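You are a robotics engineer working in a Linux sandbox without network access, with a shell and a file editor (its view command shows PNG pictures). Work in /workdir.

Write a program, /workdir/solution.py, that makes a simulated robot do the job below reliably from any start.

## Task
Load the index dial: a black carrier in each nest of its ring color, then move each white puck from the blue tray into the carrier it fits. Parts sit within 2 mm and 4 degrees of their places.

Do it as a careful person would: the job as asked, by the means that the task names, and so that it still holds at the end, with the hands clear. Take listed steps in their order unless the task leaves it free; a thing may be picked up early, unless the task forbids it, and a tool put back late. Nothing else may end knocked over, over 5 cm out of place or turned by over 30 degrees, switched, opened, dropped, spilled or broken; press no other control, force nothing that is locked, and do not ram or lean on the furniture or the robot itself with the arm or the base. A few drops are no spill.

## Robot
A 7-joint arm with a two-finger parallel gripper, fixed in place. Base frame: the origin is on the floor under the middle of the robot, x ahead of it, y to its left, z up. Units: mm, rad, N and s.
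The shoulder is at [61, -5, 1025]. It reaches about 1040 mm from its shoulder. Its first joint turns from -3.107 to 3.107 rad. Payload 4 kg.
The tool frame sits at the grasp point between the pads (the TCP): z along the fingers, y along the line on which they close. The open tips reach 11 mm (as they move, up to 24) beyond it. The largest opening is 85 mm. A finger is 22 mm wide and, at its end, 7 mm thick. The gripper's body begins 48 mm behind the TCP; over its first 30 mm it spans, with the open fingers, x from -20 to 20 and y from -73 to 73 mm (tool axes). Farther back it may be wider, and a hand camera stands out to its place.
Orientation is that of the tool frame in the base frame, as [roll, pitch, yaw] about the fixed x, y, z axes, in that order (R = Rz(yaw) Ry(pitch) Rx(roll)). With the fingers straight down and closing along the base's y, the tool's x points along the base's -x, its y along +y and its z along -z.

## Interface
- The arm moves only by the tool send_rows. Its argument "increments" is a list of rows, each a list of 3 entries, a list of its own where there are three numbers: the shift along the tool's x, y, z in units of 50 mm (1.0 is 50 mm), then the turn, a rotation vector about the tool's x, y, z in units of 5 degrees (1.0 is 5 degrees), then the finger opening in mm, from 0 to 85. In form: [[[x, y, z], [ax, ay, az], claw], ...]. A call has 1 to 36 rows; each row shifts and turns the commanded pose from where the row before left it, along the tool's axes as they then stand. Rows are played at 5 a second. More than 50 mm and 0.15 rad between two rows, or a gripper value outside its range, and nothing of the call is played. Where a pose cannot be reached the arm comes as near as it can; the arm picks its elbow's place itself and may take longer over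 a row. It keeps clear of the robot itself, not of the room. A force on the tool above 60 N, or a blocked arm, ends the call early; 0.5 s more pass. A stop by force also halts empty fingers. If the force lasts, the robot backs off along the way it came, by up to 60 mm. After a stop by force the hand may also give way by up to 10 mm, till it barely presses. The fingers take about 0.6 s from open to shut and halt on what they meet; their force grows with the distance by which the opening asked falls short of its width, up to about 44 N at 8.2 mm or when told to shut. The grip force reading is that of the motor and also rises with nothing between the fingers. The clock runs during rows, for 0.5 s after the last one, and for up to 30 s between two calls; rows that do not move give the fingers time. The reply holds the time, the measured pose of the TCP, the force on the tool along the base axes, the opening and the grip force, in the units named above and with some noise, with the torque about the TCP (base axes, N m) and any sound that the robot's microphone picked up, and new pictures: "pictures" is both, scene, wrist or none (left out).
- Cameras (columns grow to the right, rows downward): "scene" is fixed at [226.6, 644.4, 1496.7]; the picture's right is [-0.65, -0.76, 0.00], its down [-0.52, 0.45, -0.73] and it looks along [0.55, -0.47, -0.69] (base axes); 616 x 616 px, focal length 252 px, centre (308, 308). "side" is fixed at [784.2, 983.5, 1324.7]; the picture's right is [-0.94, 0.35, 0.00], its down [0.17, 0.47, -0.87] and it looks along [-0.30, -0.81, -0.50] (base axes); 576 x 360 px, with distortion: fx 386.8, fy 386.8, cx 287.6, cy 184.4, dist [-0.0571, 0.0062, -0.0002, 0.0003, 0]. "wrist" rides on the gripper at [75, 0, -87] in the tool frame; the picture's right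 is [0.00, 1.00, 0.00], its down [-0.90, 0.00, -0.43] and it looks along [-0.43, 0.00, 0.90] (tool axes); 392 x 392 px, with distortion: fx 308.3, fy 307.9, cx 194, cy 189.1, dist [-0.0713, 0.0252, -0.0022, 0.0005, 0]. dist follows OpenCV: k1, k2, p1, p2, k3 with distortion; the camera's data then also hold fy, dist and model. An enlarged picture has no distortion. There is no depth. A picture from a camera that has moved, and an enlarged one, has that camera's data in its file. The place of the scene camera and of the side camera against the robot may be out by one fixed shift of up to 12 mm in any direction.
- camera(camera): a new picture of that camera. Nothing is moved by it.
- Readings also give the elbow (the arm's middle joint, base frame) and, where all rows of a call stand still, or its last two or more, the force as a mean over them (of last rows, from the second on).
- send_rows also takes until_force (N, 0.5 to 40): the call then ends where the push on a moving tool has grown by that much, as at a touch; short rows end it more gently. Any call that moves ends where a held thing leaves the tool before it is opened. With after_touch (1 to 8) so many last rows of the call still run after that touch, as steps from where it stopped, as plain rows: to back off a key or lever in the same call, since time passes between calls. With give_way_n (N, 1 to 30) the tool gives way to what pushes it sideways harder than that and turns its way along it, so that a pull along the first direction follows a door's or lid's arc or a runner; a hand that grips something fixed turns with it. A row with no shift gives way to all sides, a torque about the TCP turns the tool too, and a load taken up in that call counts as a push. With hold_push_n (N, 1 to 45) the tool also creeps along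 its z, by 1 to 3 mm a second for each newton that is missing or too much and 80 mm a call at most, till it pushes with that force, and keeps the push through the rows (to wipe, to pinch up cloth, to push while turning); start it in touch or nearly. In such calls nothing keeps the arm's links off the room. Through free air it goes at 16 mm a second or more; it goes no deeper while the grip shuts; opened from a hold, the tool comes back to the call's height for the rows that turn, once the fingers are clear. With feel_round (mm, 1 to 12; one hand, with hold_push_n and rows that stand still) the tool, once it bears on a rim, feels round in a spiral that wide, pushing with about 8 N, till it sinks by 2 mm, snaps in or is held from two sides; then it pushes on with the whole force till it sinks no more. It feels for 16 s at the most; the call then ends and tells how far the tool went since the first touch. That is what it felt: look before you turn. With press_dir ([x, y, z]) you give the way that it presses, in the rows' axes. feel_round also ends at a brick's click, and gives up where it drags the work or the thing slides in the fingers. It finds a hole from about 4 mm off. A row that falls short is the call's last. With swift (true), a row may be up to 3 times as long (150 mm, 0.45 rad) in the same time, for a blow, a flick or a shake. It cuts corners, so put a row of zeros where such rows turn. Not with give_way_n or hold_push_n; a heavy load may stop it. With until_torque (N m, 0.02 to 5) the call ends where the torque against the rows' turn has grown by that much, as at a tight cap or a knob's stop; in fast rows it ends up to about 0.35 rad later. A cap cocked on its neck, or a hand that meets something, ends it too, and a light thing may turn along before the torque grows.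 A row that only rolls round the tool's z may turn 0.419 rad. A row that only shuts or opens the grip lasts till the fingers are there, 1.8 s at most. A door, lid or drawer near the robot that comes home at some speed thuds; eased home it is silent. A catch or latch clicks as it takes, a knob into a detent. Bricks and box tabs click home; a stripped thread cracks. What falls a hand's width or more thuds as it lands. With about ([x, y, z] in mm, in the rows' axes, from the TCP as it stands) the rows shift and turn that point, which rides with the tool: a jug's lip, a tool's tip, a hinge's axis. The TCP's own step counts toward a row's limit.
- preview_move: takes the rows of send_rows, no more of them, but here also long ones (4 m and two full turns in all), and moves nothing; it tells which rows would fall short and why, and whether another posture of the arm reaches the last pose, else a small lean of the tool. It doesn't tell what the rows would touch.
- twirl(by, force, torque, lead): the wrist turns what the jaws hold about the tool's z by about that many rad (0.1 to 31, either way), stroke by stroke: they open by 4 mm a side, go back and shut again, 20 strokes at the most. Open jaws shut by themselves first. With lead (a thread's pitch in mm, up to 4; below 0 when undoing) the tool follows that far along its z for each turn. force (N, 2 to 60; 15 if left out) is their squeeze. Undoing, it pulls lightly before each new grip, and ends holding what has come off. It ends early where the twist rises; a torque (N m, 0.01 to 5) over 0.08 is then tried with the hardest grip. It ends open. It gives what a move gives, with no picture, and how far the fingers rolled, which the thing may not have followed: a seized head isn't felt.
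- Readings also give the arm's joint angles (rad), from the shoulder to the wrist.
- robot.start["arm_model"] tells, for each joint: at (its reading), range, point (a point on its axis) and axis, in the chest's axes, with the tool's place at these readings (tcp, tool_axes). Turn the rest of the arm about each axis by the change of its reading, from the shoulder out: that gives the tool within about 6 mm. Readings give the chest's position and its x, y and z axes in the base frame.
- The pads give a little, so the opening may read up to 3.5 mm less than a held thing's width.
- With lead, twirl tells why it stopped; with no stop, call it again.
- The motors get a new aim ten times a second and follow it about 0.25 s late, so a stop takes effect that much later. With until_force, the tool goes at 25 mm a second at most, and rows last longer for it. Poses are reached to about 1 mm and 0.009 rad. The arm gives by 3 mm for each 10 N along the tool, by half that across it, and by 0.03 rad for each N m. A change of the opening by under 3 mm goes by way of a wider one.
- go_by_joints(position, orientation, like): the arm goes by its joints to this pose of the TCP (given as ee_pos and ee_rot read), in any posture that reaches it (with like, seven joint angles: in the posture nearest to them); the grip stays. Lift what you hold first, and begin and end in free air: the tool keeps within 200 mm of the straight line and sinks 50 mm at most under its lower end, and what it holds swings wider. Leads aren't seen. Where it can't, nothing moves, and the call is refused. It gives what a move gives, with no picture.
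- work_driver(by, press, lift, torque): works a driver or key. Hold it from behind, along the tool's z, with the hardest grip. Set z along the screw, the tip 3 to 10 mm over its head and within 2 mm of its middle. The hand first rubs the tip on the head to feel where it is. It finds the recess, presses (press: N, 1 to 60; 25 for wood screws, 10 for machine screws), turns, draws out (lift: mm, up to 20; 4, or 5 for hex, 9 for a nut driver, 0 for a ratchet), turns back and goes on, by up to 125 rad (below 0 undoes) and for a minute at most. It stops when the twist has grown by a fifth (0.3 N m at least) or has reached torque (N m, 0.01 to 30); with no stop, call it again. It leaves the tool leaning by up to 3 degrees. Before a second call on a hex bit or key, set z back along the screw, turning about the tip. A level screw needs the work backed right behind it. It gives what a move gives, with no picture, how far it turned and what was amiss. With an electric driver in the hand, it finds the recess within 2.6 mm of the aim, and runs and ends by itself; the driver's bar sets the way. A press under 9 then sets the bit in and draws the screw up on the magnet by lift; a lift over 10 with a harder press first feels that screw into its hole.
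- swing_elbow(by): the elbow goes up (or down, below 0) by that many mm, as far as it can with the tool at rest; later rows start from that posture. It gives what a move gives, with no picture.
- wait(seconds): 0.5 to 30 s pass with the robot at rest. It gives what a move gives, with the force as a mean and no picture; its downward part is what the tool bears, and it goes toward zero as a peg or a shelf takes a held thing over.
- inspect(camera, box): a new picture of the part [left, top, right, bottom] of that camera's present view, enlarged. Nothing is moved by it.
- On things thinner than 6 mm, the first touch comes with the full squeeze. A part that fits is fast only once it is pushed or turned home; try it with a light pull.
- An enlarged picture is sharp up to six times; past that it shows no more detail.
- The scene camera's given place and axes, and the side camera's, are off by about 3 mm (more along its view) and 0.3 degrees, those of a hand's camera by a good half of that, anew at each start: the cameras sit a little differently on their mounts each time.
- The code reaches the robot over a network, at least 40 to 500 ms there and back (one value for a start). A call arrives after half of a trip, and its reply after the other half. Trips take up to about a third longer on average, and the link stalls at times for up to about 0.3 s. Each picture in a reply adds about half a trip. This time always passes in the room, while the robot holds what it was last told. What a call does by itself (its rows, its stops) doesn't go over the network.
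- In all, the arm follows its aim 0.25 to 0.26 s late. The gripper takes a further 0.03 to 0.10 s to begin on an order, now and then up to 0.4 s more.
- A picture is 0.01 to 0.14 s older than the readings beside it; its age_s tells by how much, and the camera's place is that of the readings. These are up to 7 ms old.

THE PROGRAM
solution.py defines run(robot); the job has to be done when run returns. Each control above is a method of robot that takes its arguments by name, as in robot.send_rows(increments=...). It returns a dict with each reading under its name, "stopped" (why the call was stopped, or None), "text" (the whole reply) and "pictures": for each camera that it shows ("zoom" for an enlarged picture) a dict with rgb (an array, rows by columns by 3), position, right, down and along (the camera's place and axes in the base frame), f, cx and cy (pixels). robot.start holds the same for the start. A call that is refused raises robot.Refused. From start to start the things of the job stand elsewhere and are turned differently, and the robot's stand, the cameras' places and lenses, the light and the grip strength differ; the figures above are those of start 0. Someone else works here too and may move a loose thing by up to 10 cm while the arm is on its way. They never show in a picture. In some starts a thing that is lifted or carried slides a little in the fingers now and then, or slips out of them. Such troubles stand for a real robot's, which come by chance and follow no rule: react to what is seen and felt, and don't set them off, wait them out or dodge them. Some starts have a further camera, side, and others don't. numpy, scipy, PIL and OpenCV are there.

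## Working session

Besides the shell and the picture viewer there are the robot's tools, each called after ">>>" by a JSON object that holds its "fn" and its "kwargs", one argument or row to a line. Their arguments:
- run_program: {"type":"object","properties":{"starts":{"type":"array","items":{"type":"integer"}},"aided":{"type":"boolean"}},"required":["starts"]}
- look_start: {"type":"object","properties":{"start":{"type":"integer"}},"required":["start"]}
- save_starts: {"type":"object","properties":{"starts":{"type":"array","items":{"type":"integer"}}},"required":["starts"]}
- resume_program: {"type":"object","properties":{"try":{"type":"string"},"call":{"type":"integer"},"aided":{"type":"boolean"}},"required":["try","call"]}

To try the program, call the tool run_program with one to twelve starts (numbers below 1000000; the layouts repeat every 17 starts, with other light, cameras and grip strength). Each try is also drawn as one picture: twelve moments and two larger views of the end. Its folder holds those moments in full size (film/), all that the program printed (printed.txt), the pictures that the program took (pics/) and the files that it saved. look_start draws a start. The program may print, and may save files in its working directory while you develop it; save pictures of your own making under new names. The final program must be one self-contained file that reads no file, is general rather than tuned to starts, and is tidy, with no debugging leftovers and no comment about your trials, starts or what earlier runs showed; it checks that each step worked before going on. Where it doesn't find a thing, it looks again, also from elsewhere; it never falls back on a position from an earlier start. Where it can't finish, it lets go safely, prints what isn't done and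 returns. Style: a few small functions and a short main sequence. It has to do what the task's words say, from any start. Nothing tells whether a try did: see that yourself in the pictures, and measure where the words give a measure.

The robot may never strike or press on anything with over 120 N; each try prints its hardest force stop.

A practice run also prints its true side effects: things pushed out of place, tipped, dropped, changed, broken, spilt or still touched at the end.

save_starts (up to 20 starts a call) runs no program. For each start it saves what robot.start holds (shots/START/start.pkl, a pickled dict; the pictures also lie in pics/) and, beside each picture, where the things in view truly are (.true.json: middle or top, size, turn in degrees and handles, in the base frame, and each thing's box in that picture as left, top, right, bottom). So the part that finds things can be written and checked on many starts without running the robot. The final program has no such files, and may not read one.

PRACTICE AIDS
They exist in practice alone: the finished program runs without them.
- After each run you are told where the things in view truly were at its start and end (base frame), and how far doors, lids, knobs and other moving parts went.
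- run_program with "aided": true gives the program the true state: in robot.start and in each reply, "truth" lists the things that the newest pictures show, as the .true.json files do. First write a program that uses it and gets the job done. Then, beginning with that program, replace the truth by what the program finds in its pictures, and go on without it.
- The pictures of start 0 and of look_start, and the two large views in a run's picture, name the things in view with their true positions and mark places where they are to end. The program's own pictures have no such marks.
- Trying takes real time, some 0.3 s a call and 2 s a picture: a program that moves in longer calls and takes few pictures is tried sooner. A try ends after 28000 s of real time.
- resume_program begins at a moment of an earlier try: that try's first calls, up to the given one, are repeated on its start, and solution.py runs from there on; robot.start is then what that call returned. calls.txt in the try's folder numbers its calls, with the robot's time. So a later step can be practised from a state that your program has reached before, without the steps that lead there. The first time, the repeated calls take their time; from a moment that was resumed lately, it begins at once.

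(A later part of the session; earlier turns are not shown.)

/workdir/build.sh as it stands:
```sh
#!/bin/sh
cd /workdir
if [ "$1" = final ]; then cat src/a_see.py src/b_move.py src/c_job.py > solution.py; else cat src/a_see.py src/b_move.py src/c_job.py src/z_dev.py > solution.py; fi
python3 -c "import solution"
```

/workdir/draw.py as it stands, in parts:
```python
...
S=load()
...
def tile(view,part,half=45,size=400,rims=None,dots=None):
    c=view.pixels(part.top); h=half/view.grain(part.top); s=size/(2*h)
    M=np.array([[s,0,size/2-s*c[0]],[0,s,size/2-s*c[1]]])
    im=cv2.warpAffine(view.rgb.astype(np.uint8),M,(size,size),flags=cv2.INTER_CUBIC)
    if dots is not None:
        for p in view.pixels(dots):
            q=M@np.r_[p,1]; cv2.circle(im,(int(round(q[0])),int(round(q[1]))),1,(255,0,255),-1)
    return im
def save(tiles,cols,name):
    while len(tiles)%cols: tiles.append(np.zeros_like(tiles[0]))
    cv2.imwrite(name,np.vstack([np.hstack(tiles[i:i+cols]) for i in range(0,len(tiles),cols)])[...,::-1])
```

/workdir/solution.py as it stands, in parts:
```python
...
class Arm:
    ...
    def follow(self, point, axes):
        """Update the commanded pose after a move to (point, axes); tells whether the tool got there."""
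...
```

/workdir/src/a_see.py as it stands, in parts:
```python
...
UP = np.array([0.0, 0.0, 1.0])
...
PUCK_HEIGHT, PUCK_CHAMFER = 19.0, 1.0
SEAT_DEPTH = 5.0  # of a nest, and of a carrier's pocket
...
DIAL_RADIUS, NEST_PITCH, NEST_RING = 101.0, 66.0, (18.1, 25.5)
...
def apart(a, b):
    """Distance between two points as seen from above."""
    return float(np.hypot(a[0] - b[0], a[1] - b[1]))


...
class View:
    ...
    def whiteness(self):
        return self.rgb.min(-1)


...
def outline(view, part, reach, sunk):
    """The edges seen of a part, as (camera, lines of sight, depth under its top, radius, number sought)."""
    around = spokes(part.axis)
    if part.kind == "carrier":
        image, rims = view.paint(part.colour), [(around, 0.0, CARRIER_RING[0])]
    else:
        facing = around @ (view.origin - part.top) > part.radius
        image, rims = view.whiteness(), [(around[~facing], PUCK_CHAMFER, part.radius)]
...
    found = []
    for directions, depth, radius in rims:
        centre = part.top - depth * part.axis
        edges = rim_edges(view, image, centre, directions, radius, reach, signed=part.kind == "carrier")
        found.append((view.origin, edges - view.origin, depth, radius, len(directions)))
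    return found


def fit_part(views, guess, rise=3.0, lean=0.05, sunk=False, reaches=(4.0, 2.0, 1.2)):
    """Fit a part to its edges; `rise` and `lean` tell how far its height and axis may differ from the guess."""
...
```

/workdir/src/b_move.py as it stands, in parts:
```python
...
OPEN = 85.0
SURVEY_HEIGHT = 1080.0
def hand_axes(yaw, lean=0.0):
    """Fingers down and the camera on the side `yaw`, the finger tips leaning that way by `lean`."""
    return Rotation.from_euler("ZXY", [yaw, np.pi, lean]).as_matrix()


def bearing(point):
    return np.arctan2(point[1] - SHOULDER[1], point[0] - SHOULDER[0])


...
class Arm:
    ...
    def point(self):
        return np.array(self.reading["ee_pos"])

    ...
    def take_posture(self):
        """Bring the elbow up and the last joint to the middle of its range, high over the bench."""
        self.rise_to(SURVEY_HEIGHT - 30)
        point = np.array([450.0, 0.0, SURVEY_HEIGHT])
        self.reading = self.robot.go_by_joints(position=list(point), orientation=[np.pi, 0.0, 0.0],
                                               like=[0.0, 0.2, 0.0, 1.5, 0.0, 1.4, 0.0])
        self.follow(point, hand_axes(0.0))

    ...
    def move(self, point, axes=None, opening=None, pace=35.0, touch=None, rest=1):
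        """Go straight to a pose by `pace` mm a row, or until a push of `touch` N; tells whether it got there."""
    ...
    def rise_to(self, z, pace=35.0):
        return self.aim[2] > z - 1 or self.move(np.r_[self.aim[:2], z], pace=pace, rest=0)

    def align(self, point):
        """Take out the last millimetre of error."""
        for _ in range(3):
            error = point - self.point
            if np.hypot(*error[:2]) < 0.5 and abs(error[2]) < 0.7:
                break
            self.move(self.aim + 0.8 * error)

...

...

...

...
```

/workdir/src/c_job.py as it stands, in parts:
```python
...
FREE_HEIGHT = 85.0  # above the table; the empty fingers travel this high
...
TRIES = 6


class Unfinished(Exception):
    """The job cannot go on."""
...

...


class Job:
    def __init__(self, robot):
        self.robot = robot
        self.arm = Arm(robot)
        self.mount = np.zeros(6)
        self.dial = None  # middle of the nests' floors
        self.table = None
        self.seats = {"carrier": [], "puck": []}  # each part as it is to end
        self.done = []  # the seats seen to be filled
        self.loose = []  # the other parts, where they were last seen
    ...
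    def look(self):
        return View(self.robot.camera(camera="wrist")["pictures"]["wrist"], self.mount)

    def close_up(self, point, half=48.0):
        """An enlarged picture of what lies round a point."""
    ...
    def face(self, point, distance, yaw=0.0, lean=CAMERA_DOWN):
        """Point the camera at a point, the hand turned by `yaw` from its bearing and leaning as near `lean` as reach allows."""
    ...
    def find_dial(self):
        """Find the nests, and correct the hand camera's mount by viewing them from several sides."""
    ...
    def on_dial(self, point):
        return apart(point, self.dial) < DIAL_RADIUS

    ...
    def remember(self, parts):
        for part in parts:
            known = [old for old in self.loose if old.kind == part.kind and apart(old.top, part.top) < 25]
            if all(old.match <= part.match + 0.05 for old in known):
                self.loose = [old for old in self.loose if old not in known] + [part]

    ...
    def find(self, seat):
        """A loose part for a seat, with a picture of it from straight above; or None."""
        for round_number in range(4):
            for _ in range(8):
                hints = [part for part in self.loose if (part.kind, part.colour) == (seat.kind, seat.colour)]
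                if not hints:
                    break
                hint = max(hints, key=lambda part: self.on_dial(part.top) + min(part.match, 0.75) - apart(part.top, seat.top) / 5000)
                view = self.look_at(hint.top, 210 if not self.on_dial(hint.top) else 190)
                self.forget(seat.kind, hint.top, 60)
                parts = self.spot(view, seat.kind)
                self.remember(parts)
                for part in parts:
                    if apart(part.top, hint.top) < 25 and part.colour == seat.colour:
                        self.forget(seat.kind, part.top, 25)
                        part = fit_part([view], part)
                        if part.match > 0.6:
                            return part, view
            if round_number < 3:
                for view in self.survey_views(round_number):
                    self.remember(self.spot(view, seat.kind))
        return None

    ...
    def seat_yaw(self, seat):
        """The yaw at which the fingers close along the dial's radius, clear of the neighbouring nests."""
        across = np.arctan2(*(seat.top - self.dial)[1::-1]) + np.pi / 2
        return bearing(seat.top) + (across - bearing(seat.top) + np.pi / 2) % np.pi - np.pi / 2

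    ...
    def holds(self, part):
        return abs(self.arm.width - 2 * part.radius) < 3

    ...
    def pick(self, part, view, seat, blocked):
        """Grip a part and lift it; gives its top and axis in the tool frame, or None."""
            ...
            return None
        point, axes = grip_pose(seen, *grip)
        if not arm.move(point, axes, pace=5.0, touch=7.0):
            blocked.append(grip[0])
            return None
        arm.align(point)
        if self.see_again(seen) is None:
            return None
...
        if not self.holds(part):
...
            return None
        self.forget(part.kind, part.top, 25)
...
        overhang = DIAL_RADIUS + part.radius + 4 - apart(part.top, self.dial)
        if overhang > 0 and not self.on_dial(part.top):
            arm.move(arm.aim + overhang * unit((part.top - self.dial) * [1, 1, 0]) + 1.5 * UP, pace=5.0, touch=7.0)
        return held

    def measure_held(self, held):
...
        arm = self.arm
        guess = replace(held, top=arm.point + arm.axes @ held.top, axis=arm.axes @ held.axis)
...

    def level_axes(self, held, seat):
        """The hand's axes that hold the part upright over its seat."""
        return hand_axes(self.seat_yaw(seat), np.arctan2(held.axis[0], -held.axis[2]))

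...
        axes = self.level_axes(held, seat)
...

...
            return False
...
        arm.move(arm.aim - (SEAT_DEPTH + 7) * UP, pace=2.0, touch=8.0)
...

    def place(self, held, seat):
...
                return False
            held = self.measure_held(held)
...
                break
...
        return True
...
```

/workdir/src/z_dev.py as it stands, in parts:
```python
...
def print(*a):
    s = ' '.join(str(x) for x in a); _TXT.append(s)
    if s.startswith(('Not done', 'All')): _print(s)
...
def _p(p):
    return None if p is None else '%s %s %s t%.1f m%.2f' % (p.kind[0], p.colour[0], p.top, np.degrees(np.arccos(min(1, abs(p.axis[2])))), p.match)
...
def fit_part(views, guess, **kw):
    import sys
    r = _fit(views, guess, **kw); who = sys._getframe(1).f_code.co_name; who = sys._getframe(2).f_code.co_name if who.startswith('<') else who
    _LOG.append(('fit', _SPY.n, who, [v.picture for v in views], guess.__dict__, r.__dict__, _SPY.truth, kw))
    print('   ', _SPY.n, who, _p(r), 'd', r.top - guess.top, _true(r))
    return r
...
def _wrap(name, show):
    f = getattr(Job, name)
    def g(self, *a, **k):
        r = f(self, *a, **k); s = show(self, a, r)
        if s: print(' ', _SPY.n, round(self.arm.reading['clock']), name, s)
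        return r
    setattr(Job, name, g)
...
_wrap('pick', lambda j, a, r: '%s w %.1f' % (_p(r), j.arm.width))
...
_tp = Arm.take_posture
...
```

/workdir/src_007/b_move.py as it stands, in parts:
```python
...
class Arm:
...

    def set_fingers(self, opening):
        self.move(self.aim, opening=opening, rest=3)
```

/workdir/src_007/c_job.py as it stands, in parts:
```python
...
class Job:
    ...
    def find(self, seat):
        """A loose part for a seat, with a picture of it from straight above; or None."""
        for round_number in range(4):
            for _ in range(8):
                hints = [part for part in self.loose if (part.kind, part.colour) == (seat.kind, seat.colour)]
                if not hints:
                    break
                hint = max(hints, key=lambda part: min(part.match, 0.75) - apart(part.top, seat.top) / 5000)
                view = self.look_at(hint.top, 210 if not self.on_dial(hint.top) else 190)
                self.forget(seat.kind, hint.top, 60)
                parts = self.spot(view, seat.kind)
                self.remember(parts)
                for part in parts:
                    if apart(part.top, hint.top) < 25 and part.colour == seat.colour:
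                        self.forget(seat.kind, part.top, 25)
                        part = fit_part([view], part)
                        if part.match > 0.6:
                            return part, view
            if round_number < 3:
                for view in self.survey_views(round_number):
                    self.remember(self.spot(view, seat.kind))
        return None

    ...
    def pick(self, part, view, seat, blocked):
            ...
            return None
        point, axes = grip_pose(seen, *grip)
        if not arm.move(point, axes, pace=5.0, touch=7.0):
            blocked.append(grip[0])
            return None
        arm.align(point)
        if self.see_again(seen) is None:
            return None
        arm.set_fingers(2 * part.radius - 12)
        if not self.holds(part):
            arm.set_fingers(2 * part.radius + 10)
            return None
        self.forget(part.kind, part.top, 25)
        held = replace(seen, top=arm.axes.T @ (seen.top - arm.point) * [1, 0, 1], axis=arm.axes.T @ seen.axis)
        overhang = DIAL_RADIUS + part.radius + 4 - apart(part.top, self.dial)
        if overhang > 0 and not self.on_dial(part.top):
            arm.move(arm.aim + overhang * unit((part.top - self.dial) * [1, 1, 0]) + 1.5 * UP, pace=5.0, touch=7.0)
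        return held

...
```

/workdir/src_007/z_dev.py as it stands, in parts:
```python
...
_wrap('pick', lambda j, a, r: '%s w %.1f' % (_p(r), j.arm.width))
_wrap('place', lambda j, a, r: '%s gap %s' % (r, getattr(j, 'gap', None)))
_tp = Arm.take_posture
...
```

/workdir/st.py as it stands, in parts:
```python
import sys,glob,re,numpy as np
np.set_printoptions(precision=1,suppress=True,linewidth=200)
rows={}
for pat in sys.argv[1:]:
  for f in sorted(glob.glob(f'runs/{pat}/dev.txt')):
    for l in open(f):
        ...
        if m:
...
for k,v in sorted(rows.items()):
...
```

```bash
cd /workdir && cp -r src src_007 && python3 - <<'E'
import re
a=open('src/a_see.py').read()
old=a[a.index('        image, rims = view.whiteness(), [(around[~facing]'):a.index('    found = []\n')]
new='''        image, rims = view.whiteness(), [(around[~facing], PUCK_CHAMFER, part.radius)]
        if facing.any():
            rims.append((around[facing], PUCK_CHAMFER if sunk else PUCK_HEIGHT - PUCK_CHAMFER, part.radius))
'''
a=a.replace(old,new)
open('src/a_see.py','w').write(a)

c=open('src/c_job.py').read()
old=c[c.index('    def measure_held(self, held):'):]
new='''    def measure_held(self, held):
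        """The held part as the camera sees it now; it may have slid down between the pads."""
        arm = self.arm
        guess = replace(held, top=arm.point + arm.axes @ held.top, axis=arm.axes @ held.axis)
        view = self.close_up(guess.top)
        fits = [fit_part([view], replace(guess, top=guess.top - slide * UP), lean=0.1 if held.kind == "carrier" else 0.02)
                for slide in (0.0, 4.0, 8.0)]
        seen = max(fits, key=lambda fit: fit.match)
        return arm.in_hand(seen) if seen.match > 0.5 else held

    def level_axes(self, held, seat):
        """The hand's axes that hold the part upright over its seat."""
        return hand_axes(self.seat_yaw(seat), np.arctan2(held.axis[0], -held.axis[2]))

    def carry(self, held, seat):
        """Bring the held part over its seat; tells whether it got there in the fingers."""
        axes = self.level_axes(held, seat)
        over = seat.top + (seat.height + CARRY_CLEARANCE) * UP - axes @ held.top
        return self.arm.rise_to(over[2], pace=15.0) and self.arm.move(over, axes, pace=25.0) and self.holds(held)

    def lower(self, held, seat):
        """Lower the held part until it touches; tells whether that was on the seat's floor."""
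        arm, axes = self.arm, self.level_axes(held, seat)
        above = seat.top + (SEAT_DEPTH + 3) * UP
        if not arm.move(above - axes @ held.top, axes, pace=5.0, touch=6.0):
            return False
        arm.align(above - arm.axes @ held.top)
        arm.move(arm.aim - (SEAT_DEPTH + 7) * UP, pace=2.0, touch=8.0)
        return self.holds(held) and (arm.point + arm.axes @ held.top - seat.top)[2] < SEAT_DEPTH / 2

    def place(self, held, seat):
        """Carry the held part to its seat, lower it in and let go; False if it did not get there."""
        for _ in range(4):
            if not self.carry(held, seat):
                self.arm.put_down()
                return False
            held = self.measure_held(held)
            if self.lower(held, seat):
                break
        self.arm.release()
        return True

    # ---- checking

    def seen_seated(self, seat):
        """Look at a seat from two sides; a part that sits badly is noted as loose."""
        views = []
        for lean in (0.0, 0.85):
            self.face(seat.top, 170, self.seat_yaw(seat) - bearing(seat.top), lean)
            views.append(self.close_up(seat.top))
        seen = fit_part(views, seat, lean=0.1, sunk=True)
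        if not sits(seen, seat):
            self.remember([replace(seen, match=1.0)])
        return sits(seen, seat)

    def check_dial(self, kind):
        """Look over the filled seats once more, and reopen those whose part does not sit."""
        views = []
        for yaw, lean in ((1.3, 0.1), (0.0, 0.6), (-1.3, 0.1)):
            self.face(self.dial + 20 * UP, 240, yaw, lean)
            views.append(self.close_up(self.dial + 20 * UP, DIAL_RADIUS + 5))
        for seat in self.seats[kind]:
            if not sits(fit_part(views, seat, lean=0.1, sunk=True), seat) and not self.seen_seated(seat):
                self.done.remove(seat)

    # ---- the steps

    def open_seats(self, kind):
        return [seat for seat in self.seats[kind] if seat not in self.done]

    def fill(self, seat):
        blocked = []
        for _ in range(TRIES):
            found = self.find(seat)
            if found is None:
                break
            held = self.pick(*found, seat, blocked)
            if held is None:
                continue
            if not self.place(held, seat):
                self.remember([replace(held, top=np.r_[self.arm.point[:2], self.table + held.height], axis=UP)])
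            elif self.seen_seated(seat):
                self.done.append(seat)
                return
        raise Unfinished(f"no {seat.colour} {seat.kind} could be seated")

    def load(self, kind):
        for _ in range(3):
            for seat in self.open_seats(kind):
                self.fill(seat)
            self.check_dial(kind)
            if not self.open_seats(kind):
                return
        raise Unfinished(f"the {kind}s do not stay seated")


def run(robot):
    job = Job(robot)
    try:
        job.arm.take_posture()
        job.find_dial()
        job.load("carrier")
        job.load("puck")
    except (Unfinished, robot.Refused) as reason:
        missing = [f"{seat.colour} {kind}" for kind in job.seats for seat in job.open_seats(kind)]
        print(f"Not done: {reason}. Not seated: {', '.join(missing) or 'all parts'}.")
    job.arm.put_down()
    job.arm.rise_to(SURVEY_HEIGHT - 80)
'''
c=c.replace(old,new)
c=c.replace('''        held = replace(seen, top=arm.axes.T @ (seen.top - arm.point) * [1, 0, 1], axis=arm.axes.T @ seen.axis)
''','''        held = arm.in_hand(seen)
''')
c=c.replace('''TRIES = 6
''','''CARRY_CLEARANCE = 14.0  # of a carried part over the seated ones
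TRIES = 6
''')
c=c.replace('''class Job:
''','''def sits(seen, seat):
    """Whether a part is down in its seat; one caught on the rim stands higher and leans."""
    return (seen.match > 0.5 and apart(seen.top, seat.top) < 2.0 and abs(seen.top[2] - seat.top[2]) < 1.8
            and seen.tilt < np.radians(4))


class Job:
''')
c=c.replace('''key=lambda part: min(part.match, 0.75) - apart(part.top, seat.top) / 5000)''','''key=lambda part: self.on_dial(part.top) + min(part.match, 0.75) - apart(part.top, seat.top) / 5000)''')
c=c.replace('''        arm.set_fingers(2 * part.radius - 12)
        if not self.holds(part):
            arm.set_fingers(2 * part.radius + 10)
''','''        arm.grip(2 * part.radius)
        if not self.holds(part):
            arm.release()
''')
open('src/c_job.py','w').write(c)

b=open('src/b_move.py').read()
old=b[b.index('    def set_fingers(self, opening):'):]
new='''    def grip(self, width):
        self.move(self.aim, opening=width - 12, rest=3)

    def release(self):
        self.move(self.aim, opening=min(OPEN, max(self.width + 8, self.opening + 20)), rest=3)

    def put_down(self):
        """Lower whatever is in the fingers until it touches, and let go."""
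        if self.width > self.opening + 4:
            self.move(self.aim - 150 * UP, pace=5.0, touch=6.0)
            self.release()

    def in_hand(self, part):
        """A gripped part in the tool frame; the fingers centre it."""
        return replace(part, top=self.axes.T @ (part.top - self.point) * [1, 0, 1], axis=self.axes.T @ part.axis)
'''
b=b.replace(old,new)
open('src/b_move.py','w').write(b)

z=open('src/z_dev.py').read()
z=z.replace('''_wrap('place', lambda j, a, r: '%s gap %s' % (r, getattr(j, 'gap', None)))''','''_wrap('place', lambda j, a, r: '%s' % r)
_wrap('lower', lambda j, a, r: '%s gap %s' % (r, j.arm.point + j.arm.axes @ a[0].top - a[1].top))
_wrap('seen_seated', lambda j, a, r: '%s' % r)
_wrap('measure_held', lambda j, a, r: 'slide %s %s' % (r.top - a[0].top, _p(r)))''')
z=z.replace("who = sys._getframe(1).f_code.co_name","who = sys._getframe(1).f_code.co_name; who = sys._getframe(2).f_code.co_name if who.startswith('<') else who")
open('src/z_dev.py','w').write(z)
E
./build.sh; python3 -c "
import json;print(json.dumps(json.load(open('shots/0/pics/000_wrist.true.json')))[:700])" 2>/dev/null || find shots/0 -name '*.true.json'
```

```text
{"time_s": 0.0, "things": [{"name": "small test carrier", "centre": [571.0, 419.0, 804.0], "size": [58.0, 58.0, 18.0], "yaw": 148.0, "tilt": 0, "foot_top_z": [795.0, 813.0]}, {"name": "small test puck", "centre": [509.0, -141.0, 808.0], "size": [36.0, 36.0, 19.0], "yaw": -94.0, "tilt": 0, "foot_top_z": [799.0, 818.0], "box": [170, 157, 199, 188]}, {"name": "medium test carrier", "centre": [750.0, 284.0, 804.0], "size": [58.0, 58.0, 18.0], "yaw": 113.0, "tilt": 0, "foot_top_z": [795.0, 813.0]}, {"name": "medium test puck", "centre": [584.0, -219.0, 808.0], "size": [42.0, 42.0, 19.0], "yaw": -94.0, "tilt": 0, "foot_top_z":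 [799.0, 818.0], "box": [110, 207, 144, 241]}, {"name": "large test carr
```

```bash
cd /workdir && sed -i 's/self.face(seat.top, 170, self.seat_yaw/self.face(seat.top, 200, self.seat_yaw/' src/c_job.py && ./build.sh && cat > rep.py <<'E'
import sys,glob,re
for pat in sys.argv[1:]:
  for d in sorted(glob.glob(f'runs/{pat}')):
    try: L=open(d+'/dev.txt').read().split('\n')
    except OSError: print(d,'no log'); continue
    t=[l for l in L if re.match(r'\s+\d+ \d+ \w+',l)]
    print('==',d[5:],'t',t[-1].split()[1] if t else '', 'lower fails',sum(' lower False' in l for l in L),'postures',sum(l.startswith('posture') for l in L))
    for l in L:
        m=re.search(r'measure_held slide \[(.*?)\]',l)
        if (m and max(abs(float(x)) for x in m[1].split())>2.5) or any(w in l for w in ('!!','None','Not done','seen_seated False','place False','DROP')): print('  ',l.strip()[:170])
E
```

```text
(no output)
```

>>> {"fn": "run_program", "kwargs": {
  "starts": [10,11,12,13,14,15,16],
  "aided": true
}}

```text
start 10: the program ran to its end; ended at 537 s after 335 calls; force stops 0; side effects: none; picture: runs/008_start10/film.png
truly, at the start (base frame, mm): small test carrier middle [608.0, 201.0, 804.0], turned 96.0 degrees; small test puck middle [575.0, -210.0, 808.0], turned -99.0 degrees; medium test carrier middle [514.0, 161.0, 804.0], turned 177.0 degrees; medium test puck middle [668.0, -284.0, 808.0], turned -105.0 degrees; large test carrier middle [643.0, 356.0, 804.0], turned -82.0 degrees; large test puck middle [586.0, -137.0, 808.0], turned -99.0 degrees; small test carrier middle [786.0, 209.0, 804.0], turned -4.0 degrees; small test puck middle [665.0, -149.0, 808.0], turned -99.0 degrees; medium test carrier middle [518.0, 314.0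, 804.0], turned 144.0 degrees; medium test puck middle [654.0, -222.0, 808.0], turned -99.0 degrees; large test carrier middle [806.0, 18.0, 804.0], turned 112.0 degrees; large test puck middle [563.0, -282.0, 808.0], turned -99.0 degrees
truly, at the end (base frame, mm): small test carrier middle [604.0, -68.0, 836.0], turned 0.0 degrees; small test puck middle [605.0, -68.0, 849.0], turned -77.0 degrees; medium test carrier middle [662.0, -34.0, 836.0], turned 164.0 degrees; medium test puck middle [662.0, -35.0, 849.0], turned -35.0 degrees; large test carrier middle [662.0, 31.0, 836.0], turned -136.0 degrees; large test puck middle [662.0, 30.0, 849.0], turned -92.0 degrees; small test carrier middle [605.0, 64.0, 836.0], turned 2.0 degrees; small test puck middle [605.0, 64.0, 849.0], turned -40.0 degrees; medium test carrier middle [546.0, 32.0, 836.0], turned 86.0 degrees; medium test puck middle [546.0, 31.0, 849.0], turned -19.0 degrees; large test carrier middle [548.0, -35.0, 836.0], turned 73.0 degrees; large test puck middle [548.0, -34.0, 849.0], turned -85.0 degrees; infeed tray middle [615.0, -213.0, 800.0], turned -99.0 degrees; notepad middle [815.0, -130.0, 799.0], turned -87.0 degrees; rubber stamp middle [820.0, -310.0, 834.0], turned -90.0 degrees; bench scale tare button middle [954.0, -165.0, 814.0], slid to -0.0 (shut 0.0, open 2.0)
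truly, parts that move: zero button slides from 0 (shut) to 4 (open) mm: -0 at the start, -0 to -0 on the way, -0 at the end; bench scale tare button slides from 0 (shut) to 2 (open) mm: -0 at the start, -0 to -0 on the way, -0 at the end; emergency stop knob slides from 0 (shut) to 8 (open) mm: 0 at the start, 0 to 0 on the way, 0 at the end

start 11: the program ran to its end; ended at 479 s after 316 calls; force stops 0; side effects: none; picture: runs/008_start11/film.png
truly, at the start (base frame, mm): small test carrier middle [453.0, 479.0, 804.0], turned 74.0 degrees; small test puck middle [495.0, -202.0, 808.0], turned -89.0 degrees; medium test carrier middle [530.0, 212.0, 804.0], turned 50.0 degrees; medium test puck middle [577.0, -274.0, 808.0], turned -89.0 degrees; large test carrier middle [663.0, 368.0, 804.0], turned 49.0 degrees; large test puck middle [494.0, -129.0, 808.0], turned -89.0 degrees; small test carrier middle [569.0, 335.0, 804.0], turned -99.0 degrees; small test puck middle [574.0, -127.0, 808.0], turned -89.0 degrees; medium test carrier middle [583.0, 527.0, 804.0], turned -73.0 degrees; medium test puck middle [575.0, -201.0, 808.0], turned -89.0 degrees; large test carrier middle [477.0, 310.0, 804.0], turned -97.0 degrees; large test puck middle [497.0, -276.0, 808.0], turned -89.0 degrees; infeed tray middle [535.0, -199.0, 800.0], turned -89.0 degrees
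truly, at the end (base frame, mm): small test carrier middle [554.0, 113.0, 836.0], turned 53.0 degrees; small test puck middle [554.0, -18.0, 849.0], turned -64.0 degrees; medium test carrier middle [611.0, 15.0, 836.0], turned 85.0 degrees; medium test puck middle [611.0, 16.0, 849.0], turned 36.0 degrees; large test carrier middle [611.0, 81.0, 836.0], turned -27.0 degrees; large test puck middle [610.0, 80.0, 849.0], turned -95.0 degrees; small test carrier middle [554.0, -18.0, 836.0], turned -117.0 degrees; small test puck middle [554.0, 113.0, 849.0], turned -135.0 degrees; medium test carrier middle [496.0, 81.0, 836.0], turned -58.0 degrees; medium test puck middle [496.0, 82.0, 849.0], turned -16.0 degrees; large test carrier middle [497.0, 15.0, 836.0], turned 174.0 degrees; large test puck middle [497.0, 15.0, 849.0], turned -87.0 degrees; infeed tray middle [535.0, -199.0, 800.0], turned -89.0 degrees; notepad middle [765.0, -80.0, 799.0], turned -87.0 degrees; rubber stamp middle [770.0, -260.0, 834.0], turned -90.0 degrees; puck middle [923.0, 136.0, 808.0], turned -90.0 degrees
truly, parts that move: zero button slides from 0 (shut) to 4 (open) mm: -0 at the start, -0 to -0 on the way, -0 at the end; read button slides from 0 (shut) to 4 (open) mm: -0 at the start, -0 to -0 on the way, -0 at the end

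start 12: the program ran to its end; ended at 465 s after 305 calls; force stops 0; side effects: none; picture: runs/008_start12/film.png
truly, at the start (base frame, mm): small test carrier middle [436.0, 468.0, 804.0], turned -158.0 degrees; small test puck middle [455.0, -221.0, 808.0], turned -75.0 degrees; medium test carrier middle [418.0, 195.0, 804.0], turned 8.0 degrees; medium test puck middle [567.0, -259.0, 808.0], turned -25.0 degrees; large test carrier middle [659.0, 260.0, 804.0], turned 38.0 degrees; large test puck middle [436.0, -150.0, 808.0], turned -75.0 degrees; small test carrier middle [581.0, 448.0, 804.0], turned -29.0 degrees; small test puck middle [514.0, -130.0, 808.0], turned -75.0 degrees; medium test carrier middle [530.0, 241.0, 804.0], turned 32.0 degrees; medium test puck middle [532.0, -201.0, 808.0], turned -75.0 degrees; large test carrier middle [711.0, 68.0, 804.0], turned -43.0 degrees; large test puck middle [473.0, -292.0, 808.0], turned -75.0 degrees
truly, at the end (base frame, mm): small test carrier middle [505.0, 114.0, 836.0], turned 135.0 degrees; small test puck middle [504.0, -18.0, 849.0], turned -47.0 degrees; medium test carrier middle [447.0, 81.0, 836.0], turned 100.0 degrees; medium test puck middle [562.0, 15.0, 849.0], turned 31.0 degrees; large test carrier middle [561.0, 82.0, 836.0], turned 29.0 degrees; large test puck middle [561.0, 81.0, 849.0], turned -92.0 degrees; small test carrier middle [504.0, -18.0, 836.0], turned -153.0 degrees; small test puck middle [504.0, 113.0, 849.0], turned -36.0 degrees; medium test carrier middle [562.0, 15.0, 836.0], turned -18.0 degrees; medium test puck middle [448.0, 81.0, 849.0], turned 7.0 degrees; large test carrier middle [447.0, 15.0, 836.0], turned -57.0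 degrees; large test puck middle [448.0, 15.0, 849.0], turned -33.0 degrees; notepad middle [715.0, -80.0, 799.0], turned -87.0 degrees; infeed tray middle [493.0, -209.0, 800.0], turned -75.0 degrees; rubber stamp middle [720.0, -260.0, 834.0], turned -90.0 degrees; puck middle [873.0, 136.0, 808.0], turned -90.0 degrees
truly, parts that move: zero button slides from 0 (shut) to 4 (open) mm: -0 at the start, -0 to -0 on the way, -0 at the end; read button slides from 0 (shut) to 4 (open) mm: -0 at the start, -0 to -0 on the way, -0 at the end

start 13: the program ran to its end; ended at 489 s after 323 calls; force stops 0; side effects: none; picture: runs/008_start13/film.png
truly, at the start (base frame, mm): small test carrier middle [631.0, 81.0, 804.0], turned 147.0 degrees; small test puck middle [621.0, -263.0, 808.0], turned -77.0 degrees; medium test carrier middle [745.0, 91.0, 804.0], turned -149.0 degrees; medium test puck middle [715.0, -318.0, 808.0], turned -77.0 degrees; large test carrier middle [570.0, 303.0, 804.0], turned 22.0 degrees; large test puck middle [605.0, -192.0, 808.0], turned -77.0 degrees; small test carrier middle [730.0, 274.0, 804.0], turned -1.0 degrees; small test puck middle [695.0, -165.0, 808.0], turned 32.0 degrees; medium test carrier middle [609.0, 208.0, 804.0], turned 168.0 degrees; medium test puck middle [699.0, -246.0, 808.0], turned -77.0 degrees; large test carrier middle [659.0, 402.0, 804.0], turned -46.0 degrees; large test puck middle [637.0, -335.0, 808.0], turned -77.0 degrees
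truly, at the end (base frame, mm): small test carrier middle [655.0, -118.0, 836.0], turned -138.0 degrees; small test puck middle [655.0, -117.0, 849.0], turned -53.0 degrees; medium test carrier middle [711.0, -85.0, 836.0], turned -60.0 degrees; medium test puck middle [711.0, -85.0, 849.0], turned 31.0 degrees; large test carrier middle [598.0, -85.0, 836.0], turned 6.0 degrees; large test puck middle [712.0, -18.0, 849.0], turned -95.0 degrees; small test carrier middle [654.0, 15.0, 836.0], turned 22.0 degrees; small test puck middle [654.0, 14.0, 849.0], turned 92.0 degrees; medium test carrier middle [597.0, -19.0, 836.0], turned -70.0 degrees; medium test puck middle [597.0, -18.0, 849.0], turned 4.0 degrees; large test carrier middle [712.0, -19.0, 836.0], turned -170.0 degrees; large test puck middle [597.0, -85.0, 849.0], turned -85.0 degrees; infeed tray middle [659.0, -252.0, 800.0], turned -77.0 degrees; notepad middle [865.0, -180.0, 799.0], turned -87.0 degrees; rubber stamp middle [870.0, -360.0, 834.0], turned -90.0 degrees; bench scale tare button middle [1004.0, -215.0, 814.0], slid to -0.0 (shut 0.0, open 2.0)
truly, parts that move: bench scale tare button slides from 0 (shut) to 2 (open) mm: -0 at the start, -0 to -0 on the way, -0 at the end; zero button slides from 0 (shut) to 4 (open) mm: -0 at the start, -0 to -0 on the way, -0 at the end; read button slides from 0 (shut) to 4 (open) mm: -0 at the start, -0 to -0 on the way, -0 at the end

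start 14: the program ran to its end; ended at 619 s after 334 calls; force stops 0; side effects: none; picture: runs/008_start14/film.png
truly, at the start (base frame, mm): small test carrier middle [429.0, 79.0, 804.0], turned 8.0 degrees; small test puck middle [426.0, -317.0, 808.0], turned -86.0 degrees; medium test carrier middle [347.0, 155.0, 804.0], turned 11.0 degrees; medium test puck middle [511.0, -384.0, 808.0], turned -86.0 degrees; large test carrier middle [581.0, 44.0, 804.0], turned 21.0 degrees; large test puck middle [402.0, -242.0, 808.0], turned -144.0 degrees; small test carrier middle [516.0, 326.0, 804.0], turned 26.0 degrees; small test puck middle [514.0, -220.0, 808.0], turned 5.0 degrees; medium test carrier middle [567.0, 136.0, 804.0], turned 95.0 degrees; medium test puck middle [483.0, -292.0, 808.0], turned 9.0 degrees; large test carrier middle [454.0, 167.0, 804.0], turned -161.0 degrees; large test puck middle [431.0, -390.0, 808.0], turned -86.0 degrees; infeed tray middle [465.0, -312.0, 800.0], turned -86.0 degrees; notepad middle [665.0, -180.0, 799.0], turned -87.0 degrees; rubber stamp middle [670.0, -360.0, 834.0], turned -90.0 degrees; bench scale tare button middle [804.0, -215.0, 814.0], slid to -0.0 (shut 0.0, open 2.0)
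truly, at the end (base frame, mm): small test carrier middle [455.0, -118.0, 836.0], turned 61.0 degrees; small test puck middle [455.0, -119.0, 849.0], turned -45.0 degrees; medium test carrier middle [397.0, -19.0, 836.0], turned 88.0 degrees; medium test puck middle [512.0, -85.0, 849.0], turned 29.0 degrees; large test carrier middle [397.0, -85.0, 836.0], turned 9.0 degrees; large test puck middle [513.0, -19.0, 849.0], turned 97.0 degrees; small test carrier middle [454.0, 13.0, 836.0], turned 74.0 degrees; small test puck middle [454.0, 14.0, 849.0], turned -52.0 degrees; medium test carrier middle [512.0, -85.0, 836.0], turned -160.0 degrees; medium test puck middle [398.0, -19.0, 849.0], turned 103.0 degrees; large test carrier middle [512.0, -19.0, 836.0], turned -169.0 degrees; large test puck middle [397.0, -86.0, 849.0], turned -84.0 degrees; notepad middle [665.0, -180.0, 799.0], turned -87.0 degrees; infeed tray middle [465.0, -312.0, 800.0], turned -86.0 degrees; ring gauge middle [655.0, 280.0, 802.0], turned -90.0 degrees; puck middle [823.0, 36.0, 808.0], turned -90.0 degrees
truly, parts that move: bench scale tare button slides from 0 (shut) to 2 (open) mm: -0 at the start, -0 to -0 on the way, -0 at the end

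start 15: the program ran to its end; ended at 566 s after 313 calls; force stops 0; side effects: none; picture: runs/008_start15/film.png
truly, at the start (base frame, mm): small test carrier middle [529.0, 436.0, 804.0], turned -77.0 degrees; small test puck middle [533.0, -262.0, 808.0], turned -5.0 degrees; medium test carrier middle [504.0, 134.0, 804.0], turned -53.0 degrees; medium test puck middle [614.0, -346.0, 808.0], turned -68.0 degrees; large test carrier middle [527.0, 344.0, 804.0], turned -19.0 degrees; large test puck middle [557.0, -186.0, 808.0], turned -131.0 degrees; small test carrier middle [624.0, 419.0, 804.0], turned -124.0 degrees; small test puck middle [638.0, -183.0, 808.0], turned 38.0 degrees; medium test carrier middle [688.0, 148.0, 804.0], turned -125.0 degrees; medium test puck middle [640.0, -271.0, 808.0], turned -103.0 degrees; large test carrier middle [659.0, 253.0, 804.0], turned -127.0 degrees; large test puck middle [546.0, -325.0, 808.0], turned -103.0 degrees
truly, at the end (base frame, mm): small test carrier middle [605.0, 64.0, 836.0], turned 157.0 degrees; small test puck middle [605.0, -68.0, 849.0], turned 9.0 degrees; medium test carrier middle [547.0, 31.0, 836.0], turned -40.0 degrees; medium test puck middle [661.0, -35.0, 849.0], turned 75.0 degrees; large test carrier middle [662.0, 31.0, 836.0], turned -42.0 degrees; large test puck middle [662.0, 30.0, 849.0], turned -179.0 degrees; small test carrier middle [604.0, -68.0, 836.0], turned -124.0 degrees; small test puck middle [605.0, 63.0, 849.0], turned 130.0 degrees; medium test carrier middle [661.0, -35.0, 836.0], turned -41.0 degrees; medium test puck middle [547.0, 31.0, 849.0], turned -11.0 degrees; large test carrier middle [547.0, -35.0, 836.0],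 turned -159.0 degrees; large test puck middle [546.0, -35.0, 849.0], turned -92.0 degrees; notepad middle [815.0, -130.0, 799.0], turned -87.0 degrees; infeed tray middle [602.0, -260.0, 800.0], turned -103.0 degrees; rubber stamp middle [820.0, -310.0, 834.0], turned -90.0 degrees; bench scale tare button middle [954.0, -165.0, 814.0], slid to -0.0 (shut 0.0, open 2.0)
truly, parts that move: emergency stop knob slides from 0 (shut) to 8 (open) mm: 0 at the start, 0 to 0 on the way, 0 at the end; bench scale tare button slides from 0 (shut) to 2 (open) mm: -0 at the start, -0 to -0 on the way, -0 at the end

start 16: the program ran to its end; ended at 491 s after 307 calls; force stops 0; side effects: none; picture: runs/008_start16/film.png
truly, at the start (base frame, mm): small test carrier middle [495.0, 360.0, 804.0], turned 37.0 degrees; small test puck middle [571.0, -217.0, 808.0], turned -80.0 degrees; medium test carrier middle [525.0, 116.0, 804.0], turned 138.0 degrees; medium test puck middle [662.0, -276.0, 808.0], turned -80.0 degrees; large test carrier middle [594.0, 436.0, 804.0], turned -171.0 degrees; large test puck middle [559.0, -144.0, 808.0], turned -80.0 degrees; small test carrier middle [666.0, 298.0, 804.0], turned 137.0 degrees; small test puck middle [653.0, -136.0, 808.0], turned -17.0 degrees; medium test carrier middle [761.0, 35.0, 804.0], turned 70.0 degrees; medium test puck middle [626.0, -201.0, 808.0], turned -82.0 degrees; large test carrier middle [573.0, 251.0, 804.0], turned -97.0 degrees; large test puck middle [570.0, -301.0, 808.0], turned 29.0 degrees
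truly, at the end (base frame, mm): small test carrier middle [604.0, 63.0, 836.0], turned 97.0 degrees; small test puck middle [605.0, -68.0, 849.0], turned -57.0 degrees; medium test carrier middle [547.0, 31.0, 836.0], turned -86.0 degrees; medium test puck middle [661.0, -35.0, 849.0], turned 34.0 degrees; large test carrier middle [661.0, 30.0, 836.0], turned 23.0 degrees; large test puck middle [661.0, 31.0, 849.0], turned -94.0 degrees; small test carrier middle [605.0, -69.0, 836.0], turned 170.0 degrees; small test puck middle [605.0, 63.0, 849.0], turned -11.0 degrees; medium test carrier middle [662.0, -35.0, 836.0], turned 164.0 degrees; medium test puck middle [548.0, 32.0, 849.0], turned -2.0 degrees; large test carrier middle [547.0, -35.0, 836.0], turned -92.0 degrees; large test puck middle [547.0, -35.0, 849.0], turned -37.0 degrees; infeed tray middle [610.0, -208.0, 800.0], turned -80.0 degrees; notepad middle [815.0, -130.0, 799.0], turned -87.0 degrees; rubber stamp middle [820.0, -310.0, 834.0], turned -90.0 degrees; bench scale tare button middle [954.0, -165.0, 814.0], slid to -0.0 (shut 0.0, open 2.0)
truly, parts that move: zero button slides from 0 (shut) to 4 (open) mm: -0 at the start, -0 to -0 on the way, -0 at the end; read button slides from 0 (shut) to 4 (open) mm: -0 at the start, -0 to -0 on the way, -0 at the end; bench scale tare button slides from 0 (shut) to 2 (open) mm: -0 at the start, -0 to -0 on the way, -0 at the end
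```

```bash
cd /workdir && python3 rep.py '008*' && python3 st.py '008*'
```

```text
== 008_start10 t 524 lower fails 0 postures 5
== 008_start11 t 468 lower fails 0 postures 5
== 008_start12 t 454 lower fails 0 postures 4
== 008_start13 t 477 lower fails 0 postures 5
== 008_start14 t 616 lower fails 0 postures 4
   219 406 seen_seated False
== 008_start15 t 552 lower fails 0 postures 6
   94 176 pick None w 68.2
== 008_start16 t 479 lower fails 0 postures 6
   132 223 pick None w 68.5
dxy dz tilt 1-match | true xy z truetilt : median / 95% / max
('check_dial', 'c') 42 0.64 1.04 1.14 | 0.30 0.60 0.90 | 0.90 1.60 1.80 | 0.00 0.09 0.12 | 0.58 1.25 1.46 | 0.30 0.70 0.90 | 0.00 0.00 0.00
('check_dial', 'p') 42 0.71 1.52 1.71 | 0.20 0.78 1.20 | 0.50 2.49 4.40 | 0.15 0.25 0.31 | 0.66 1.00 1.60 | 0.80 1.40 1.60 | 0.00 0.00 0.00
('find', 'c') 44 0.34 0.56 0.57 | 1.10 2.69 2.80 | 0.10 0.37 0.60 | 0.00 0.00 0.00 | 0.62 1.29 1.63 | 1.10 2.20 2.70 | 0.00 0.00 0.00
('find', 'p') 43 0.32 0.45 0.50 | 0.50 1.49 2.70 | 0.10 0.49 1.40 | 0.00 0.01 0.03 | 0.63 1.10 1.32 | 0.50 1.60 1.90 | 0.00 0.00 0.00
('measure_held', 'c') 126 0.58 1.39 1.51 | 4.00 8.30 9.20 | 0.30 0.50 0.80 | 0.00 0.00 0.00 | 0.67 1.38 1.62 | 0.30 0.80 0.90 | 0.00 1.00 1.00
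('measure_held', 'p') 129 0.71 2.24 3.63 | 3.70 8.06 8.60 | 1.00 2.00 4.10 | 0.22 0.45 0.54 | 0.76 2.05 3.75 | 0.50 4.44 7.40 | 1.00 2.00 5.00
('see_again', 'c') 88 0.30 0.69 4.40 | 0.50 2.13 2.50 | 0.10 0.40 0.50 | 0.00 0.00 1.00 | 0.63 1.29 93.90 | 0.30 0.70 1.00 | 0.00 0.00 0.00
('see_again', 'p') 86 0.50 1.24 2.88 | 0.30 0.97 1.30 | 1.15 2.60 5.00 | 0.11 0.31 0.38 | 0.71 2.09 2.26 | 0.35 0.97 1.50 | 0.00 0.00 0.00
('seen_seated', 'c') 42 0.63 1.00 1.30 | 0.20 0.50 0.70 | 0.15 0.50 0.70 | 0.00 0.00 0.16 | 0.66 1.10 1.48 | 0.20 0.50 0.60 | 0.00 0.00 0.00
('seen_seated', 'p') 44 0.67 1.38 1.50 | 0.30 0.70 1.20 | 0.60 2.06 4.40 | 0.10 0.28 0.31 | 0.73 1.13 1.27 | 0.70 1.09 1.50 | 0.00 0.00 0.00
```

```bash
cd /workdir && grep -h '^posture' runs/008_start1[045]/dev.txt; grep -B3 -A12 'seen_seated False' runs/008_start14/dev.txt | cut -c1-140; python3 - <<'E'
from draw import *
T=[]
for run,n,who,views,g,r,t,kw in fits('008*',('seen_seated','check_dial'),'puck'):
    if np.degrees(r.tilt)>3:
        print(run,n,who,np.degrees(r.tilt))
        for v in views[:2]:
            e=S.outline(v,r,1.2,True)
            T.append(tile(v,r,35,400,dots=np.vstack([x[0]+x[1] for x in e])))
save(T[:8],4,'my/sp.png')
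E
```

```text
posture 0 [-0.922, 0.058, 0.042, 1.569, -0.002, 1.517, -2.178]
posture 89 [1.375, 1.014, 1.374, 1.993, -0.284, 0.597, -1.136]
posture 153 [-2.203, -0.124, -1.567, 1.962, -0.421, 0.536, 0.436]
posture 236 [-1.295, 0.916, -1.173, 1.932, -0.035, 0.595, 1.47]
posture 303 [-1.077, 1.026, -1.021, 1.45, -0.035, 0.864, 1.487]
posture 0 [0.682, 0.574, 1.573, 1.597, -0.574, 1.548, -2.238]
posture 67 [1.012, 0.187, 1.145, 2.211, 0.108, 0.672, -1.009]
posture 135 [1.403, 0.822, 1.15, 2.066, 0.213, 0.585, -1.662]
posture 260 [-1.751, 0.813, -1.19, 2.157, -0.152, 0.756, 1.822]
posture 0 [-0.321, 0.269, -0.824, 1.328, 0.197, 1.627, 2.667]
posture 86 [1.358, 0.958, 1.304, 2.002, -0.152, 0.567, -1.267]
posture 141 [-1.3, 0.979, -1.199, 1.943, 0.066, 0.567, 1.395]
posture 163 [-0.531, 0.841, -1.1, 1.222, 0.653, 1.414, 0.833]
posture 237 [1.147, 1.031, 1.155, 1.511, -0.084, 0.857, -1.372]
posture 281 [-1.1, 1.066, -1.098, 1.447, 0.07, 0.869, 1.405]
  213 398 lower True gap [ 0.6 -0.7 -0.3]
  214 400 place True
    219 seen_seated p r [512.2 -18.1 859.1] t4.4 m0.69 d [0.3 0.8 0.4]  true-d [0.3 0.1 0.6] t0
  219 406 seen_seated False
    221 find p r [512.8 -18.8 858. ] t0.1 m1.00 d [-0.1  0.  -2.7]  true-d [ 0.8  0.2 -0.5] t0
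  221 411 choose_grip yaw 38 lean 0 j [-0.101, 0.164, -0.063, 2.194, 0.037, 0.337, -0.03]
    223 see_again p r [510.4 -20.4 857.7] t5.0 m0.69 d [-2.4 -1.6 -0.3]  true-d [-0.9 -0.9 -0.8] t0
    226 see_again p r [509.9 -20.5 857. ] t2.4 m0.64 d [-0.5 -0.1 -0.7]  true-d [-1.7 -1.3 -1.5] t0
  227 422 pick p r [-0.2  0.  10.4] t5.2 m0.69 w 48.1
    230 measure_held p r [514.  -22.  893.3] t4.0 m0.75 d [ 1.5 -2.2  1.3]  true-d [ 0.8 -0.4 -0.2] t5
    230 measure_held p r [514.  -22.  893.2] t4.1 m0.75 d [ 1.5 -2.2  5.2]  true-d [ 0.7 -0.3 -0.3] t5
    230 measure_held p r [513.3 -20.7 891.1] t1.1 m0.53 d [ 0.8 -0.9  7.2]  true-d [ 0.3  0.5 -2.4] t5
  230 427 measure_held slide [ 2.5 -0.  -1.6] p r [ 2.3 -0.   8.9] t1.5 m0.75
  235 437 lower True gap [ 0.8 -0.7  0.4]
  236 439 place True
    241 seen_seated p r [512.9 -19.  858.8] t1.8 m0.72 d [ 1.  -0.1  0.1]  true-d [-0.1 -0.3  0.3] t0
008_start13 322 check_dial 3.201231355763123
008_start14 219 seen_seated 4.372171386105655
008_start14 329 check_dial 4.3753030779353566
```

View /workdir/my/sp.png

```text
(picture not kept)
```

```bash
cd /workdir && python3 - <<'E'
c=open('src/c_job.py').read()
c=c.replace('''    return (seen.match > 0.5 and apart(seen.top, seat.top) < 2.0 and abs(seen.top[2] - seat.top[2]) < 1.8
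            and seen.tilt < np.radians(4))''','''    return (seen.match > 0.5 and apart(seen.top, seat.top) < 2.0 and abs(seen.top[2] - seat.top[2]) < 1.6
            and seen.tilt < 0.1)''')
c=c.replace('''        for lean in (0.0, 0.85):
            self.face(seat.top, 200, self.seat_yaw(seat) - bearing(seat.top), lean)
''','''        for yaw, lean in ((self.seat_yaw(seat) - bearing(seat.top), 0.0), (0.0, 0.8)):
            self.face(seat.top, 200, yaw, lean)
''')
open('src/c_job.py','w').write(c)
open('src/y_drop.py','w').write('''

# ---- development: let go of parts on the way, to exercise the recovery
_carry = Job.carry
_dropped = set()
_rng = None
def _carry2(self, held, seat):
    global _rng
    arm = self.arm
    if _rng is None: _rng = np.random.default_rng(int(abs(self.mount[0]) * 1e6) + DROP_SEED)
    if id(seat) in _dropped or held.kind not in DROP_KINDS or _rng.random() > DROP_P:
        _dropped.add(id(seat)); return _carry(self, held, seat)
    _dropped.add(id(seat))
    axes = self.level_axes(held, seat)
    over = seat.top + (seat.height + CARRY_CLEARANCE) * UP - axes @ held.top
    arm.rise_to(over[2], pace=15.0)
    shift, turn = over - arm.aim, Rotation.from_matrix(arm.aim_axes.T @ axes).as_rotvec()
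    count = int(np.ceil(max(np.linalg.norm(shift) / DROP_PACE, np.linalg.norm(turn) / 0.13)))
    count = min(count, 33)
    near = [i for i in range(count) if apart(arm.aim + shift * (i + 1) / count, self.dial) < DROP_NEAR]
    k = _rng.choice(near); rows = []
    for i in range(count):
        now = arm.aim_axes @ Rotation.from_rotvec(turn * i / count).as_matrix()
        rows.append([list(now.T @ shift / count / 50), list(np.degrees(turn) / count / 5), arm.opening if i < k else 2 * held.radius + 7])
    rows = rows[:k + 3]
    arm.opening = 2 * held.radius + 7
    arm.reading = self.robot.send_rows(increments=rows + [[[0, 0, 0], [0, 0, 0], arm.opening]] * 3)
    arm.follow(over, axes)
    self.look()
    odd = [(t['name'], t['centre'], t['tilt']) for t in (_SPY.truth or []) if 'test ' + held.kind in t['name'] and apart(t['centre'], arm.point) < 150
           and not any(apart(t['centre'], s.top) < 2 for s in self.done if s.kind == held.kind)]
    print('DROP', _SPY.n, held.colour, 'r %.0f' % apart(arm.point, self.dial), [(n[:3] , np.round(np.array(c) - [*self.dial[:2], 0]).tolist(), t) for n, c, t in odd if n[:3] == {'green': 'sma', 'yellow': 'med', 'red': 'lar'}[held.colour]])
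    return False
Job.carry = _carry2
DROP_SEED, DROP_P, DROP_KINDS, DROP_NEAR, DROP_PACE = 1, 0.6, ('carrier', 'puck'), 150, 25.0
''')
s=open('build.sh').read()
s=s.replace('python3 -c','if [ "$1" = drop ]; then cat src/y_drop.py >> solution.py; fi\npython3 -c')
open('build.sh','w').write(s)
E
./build.sh drop
```

```text
(no output)
```

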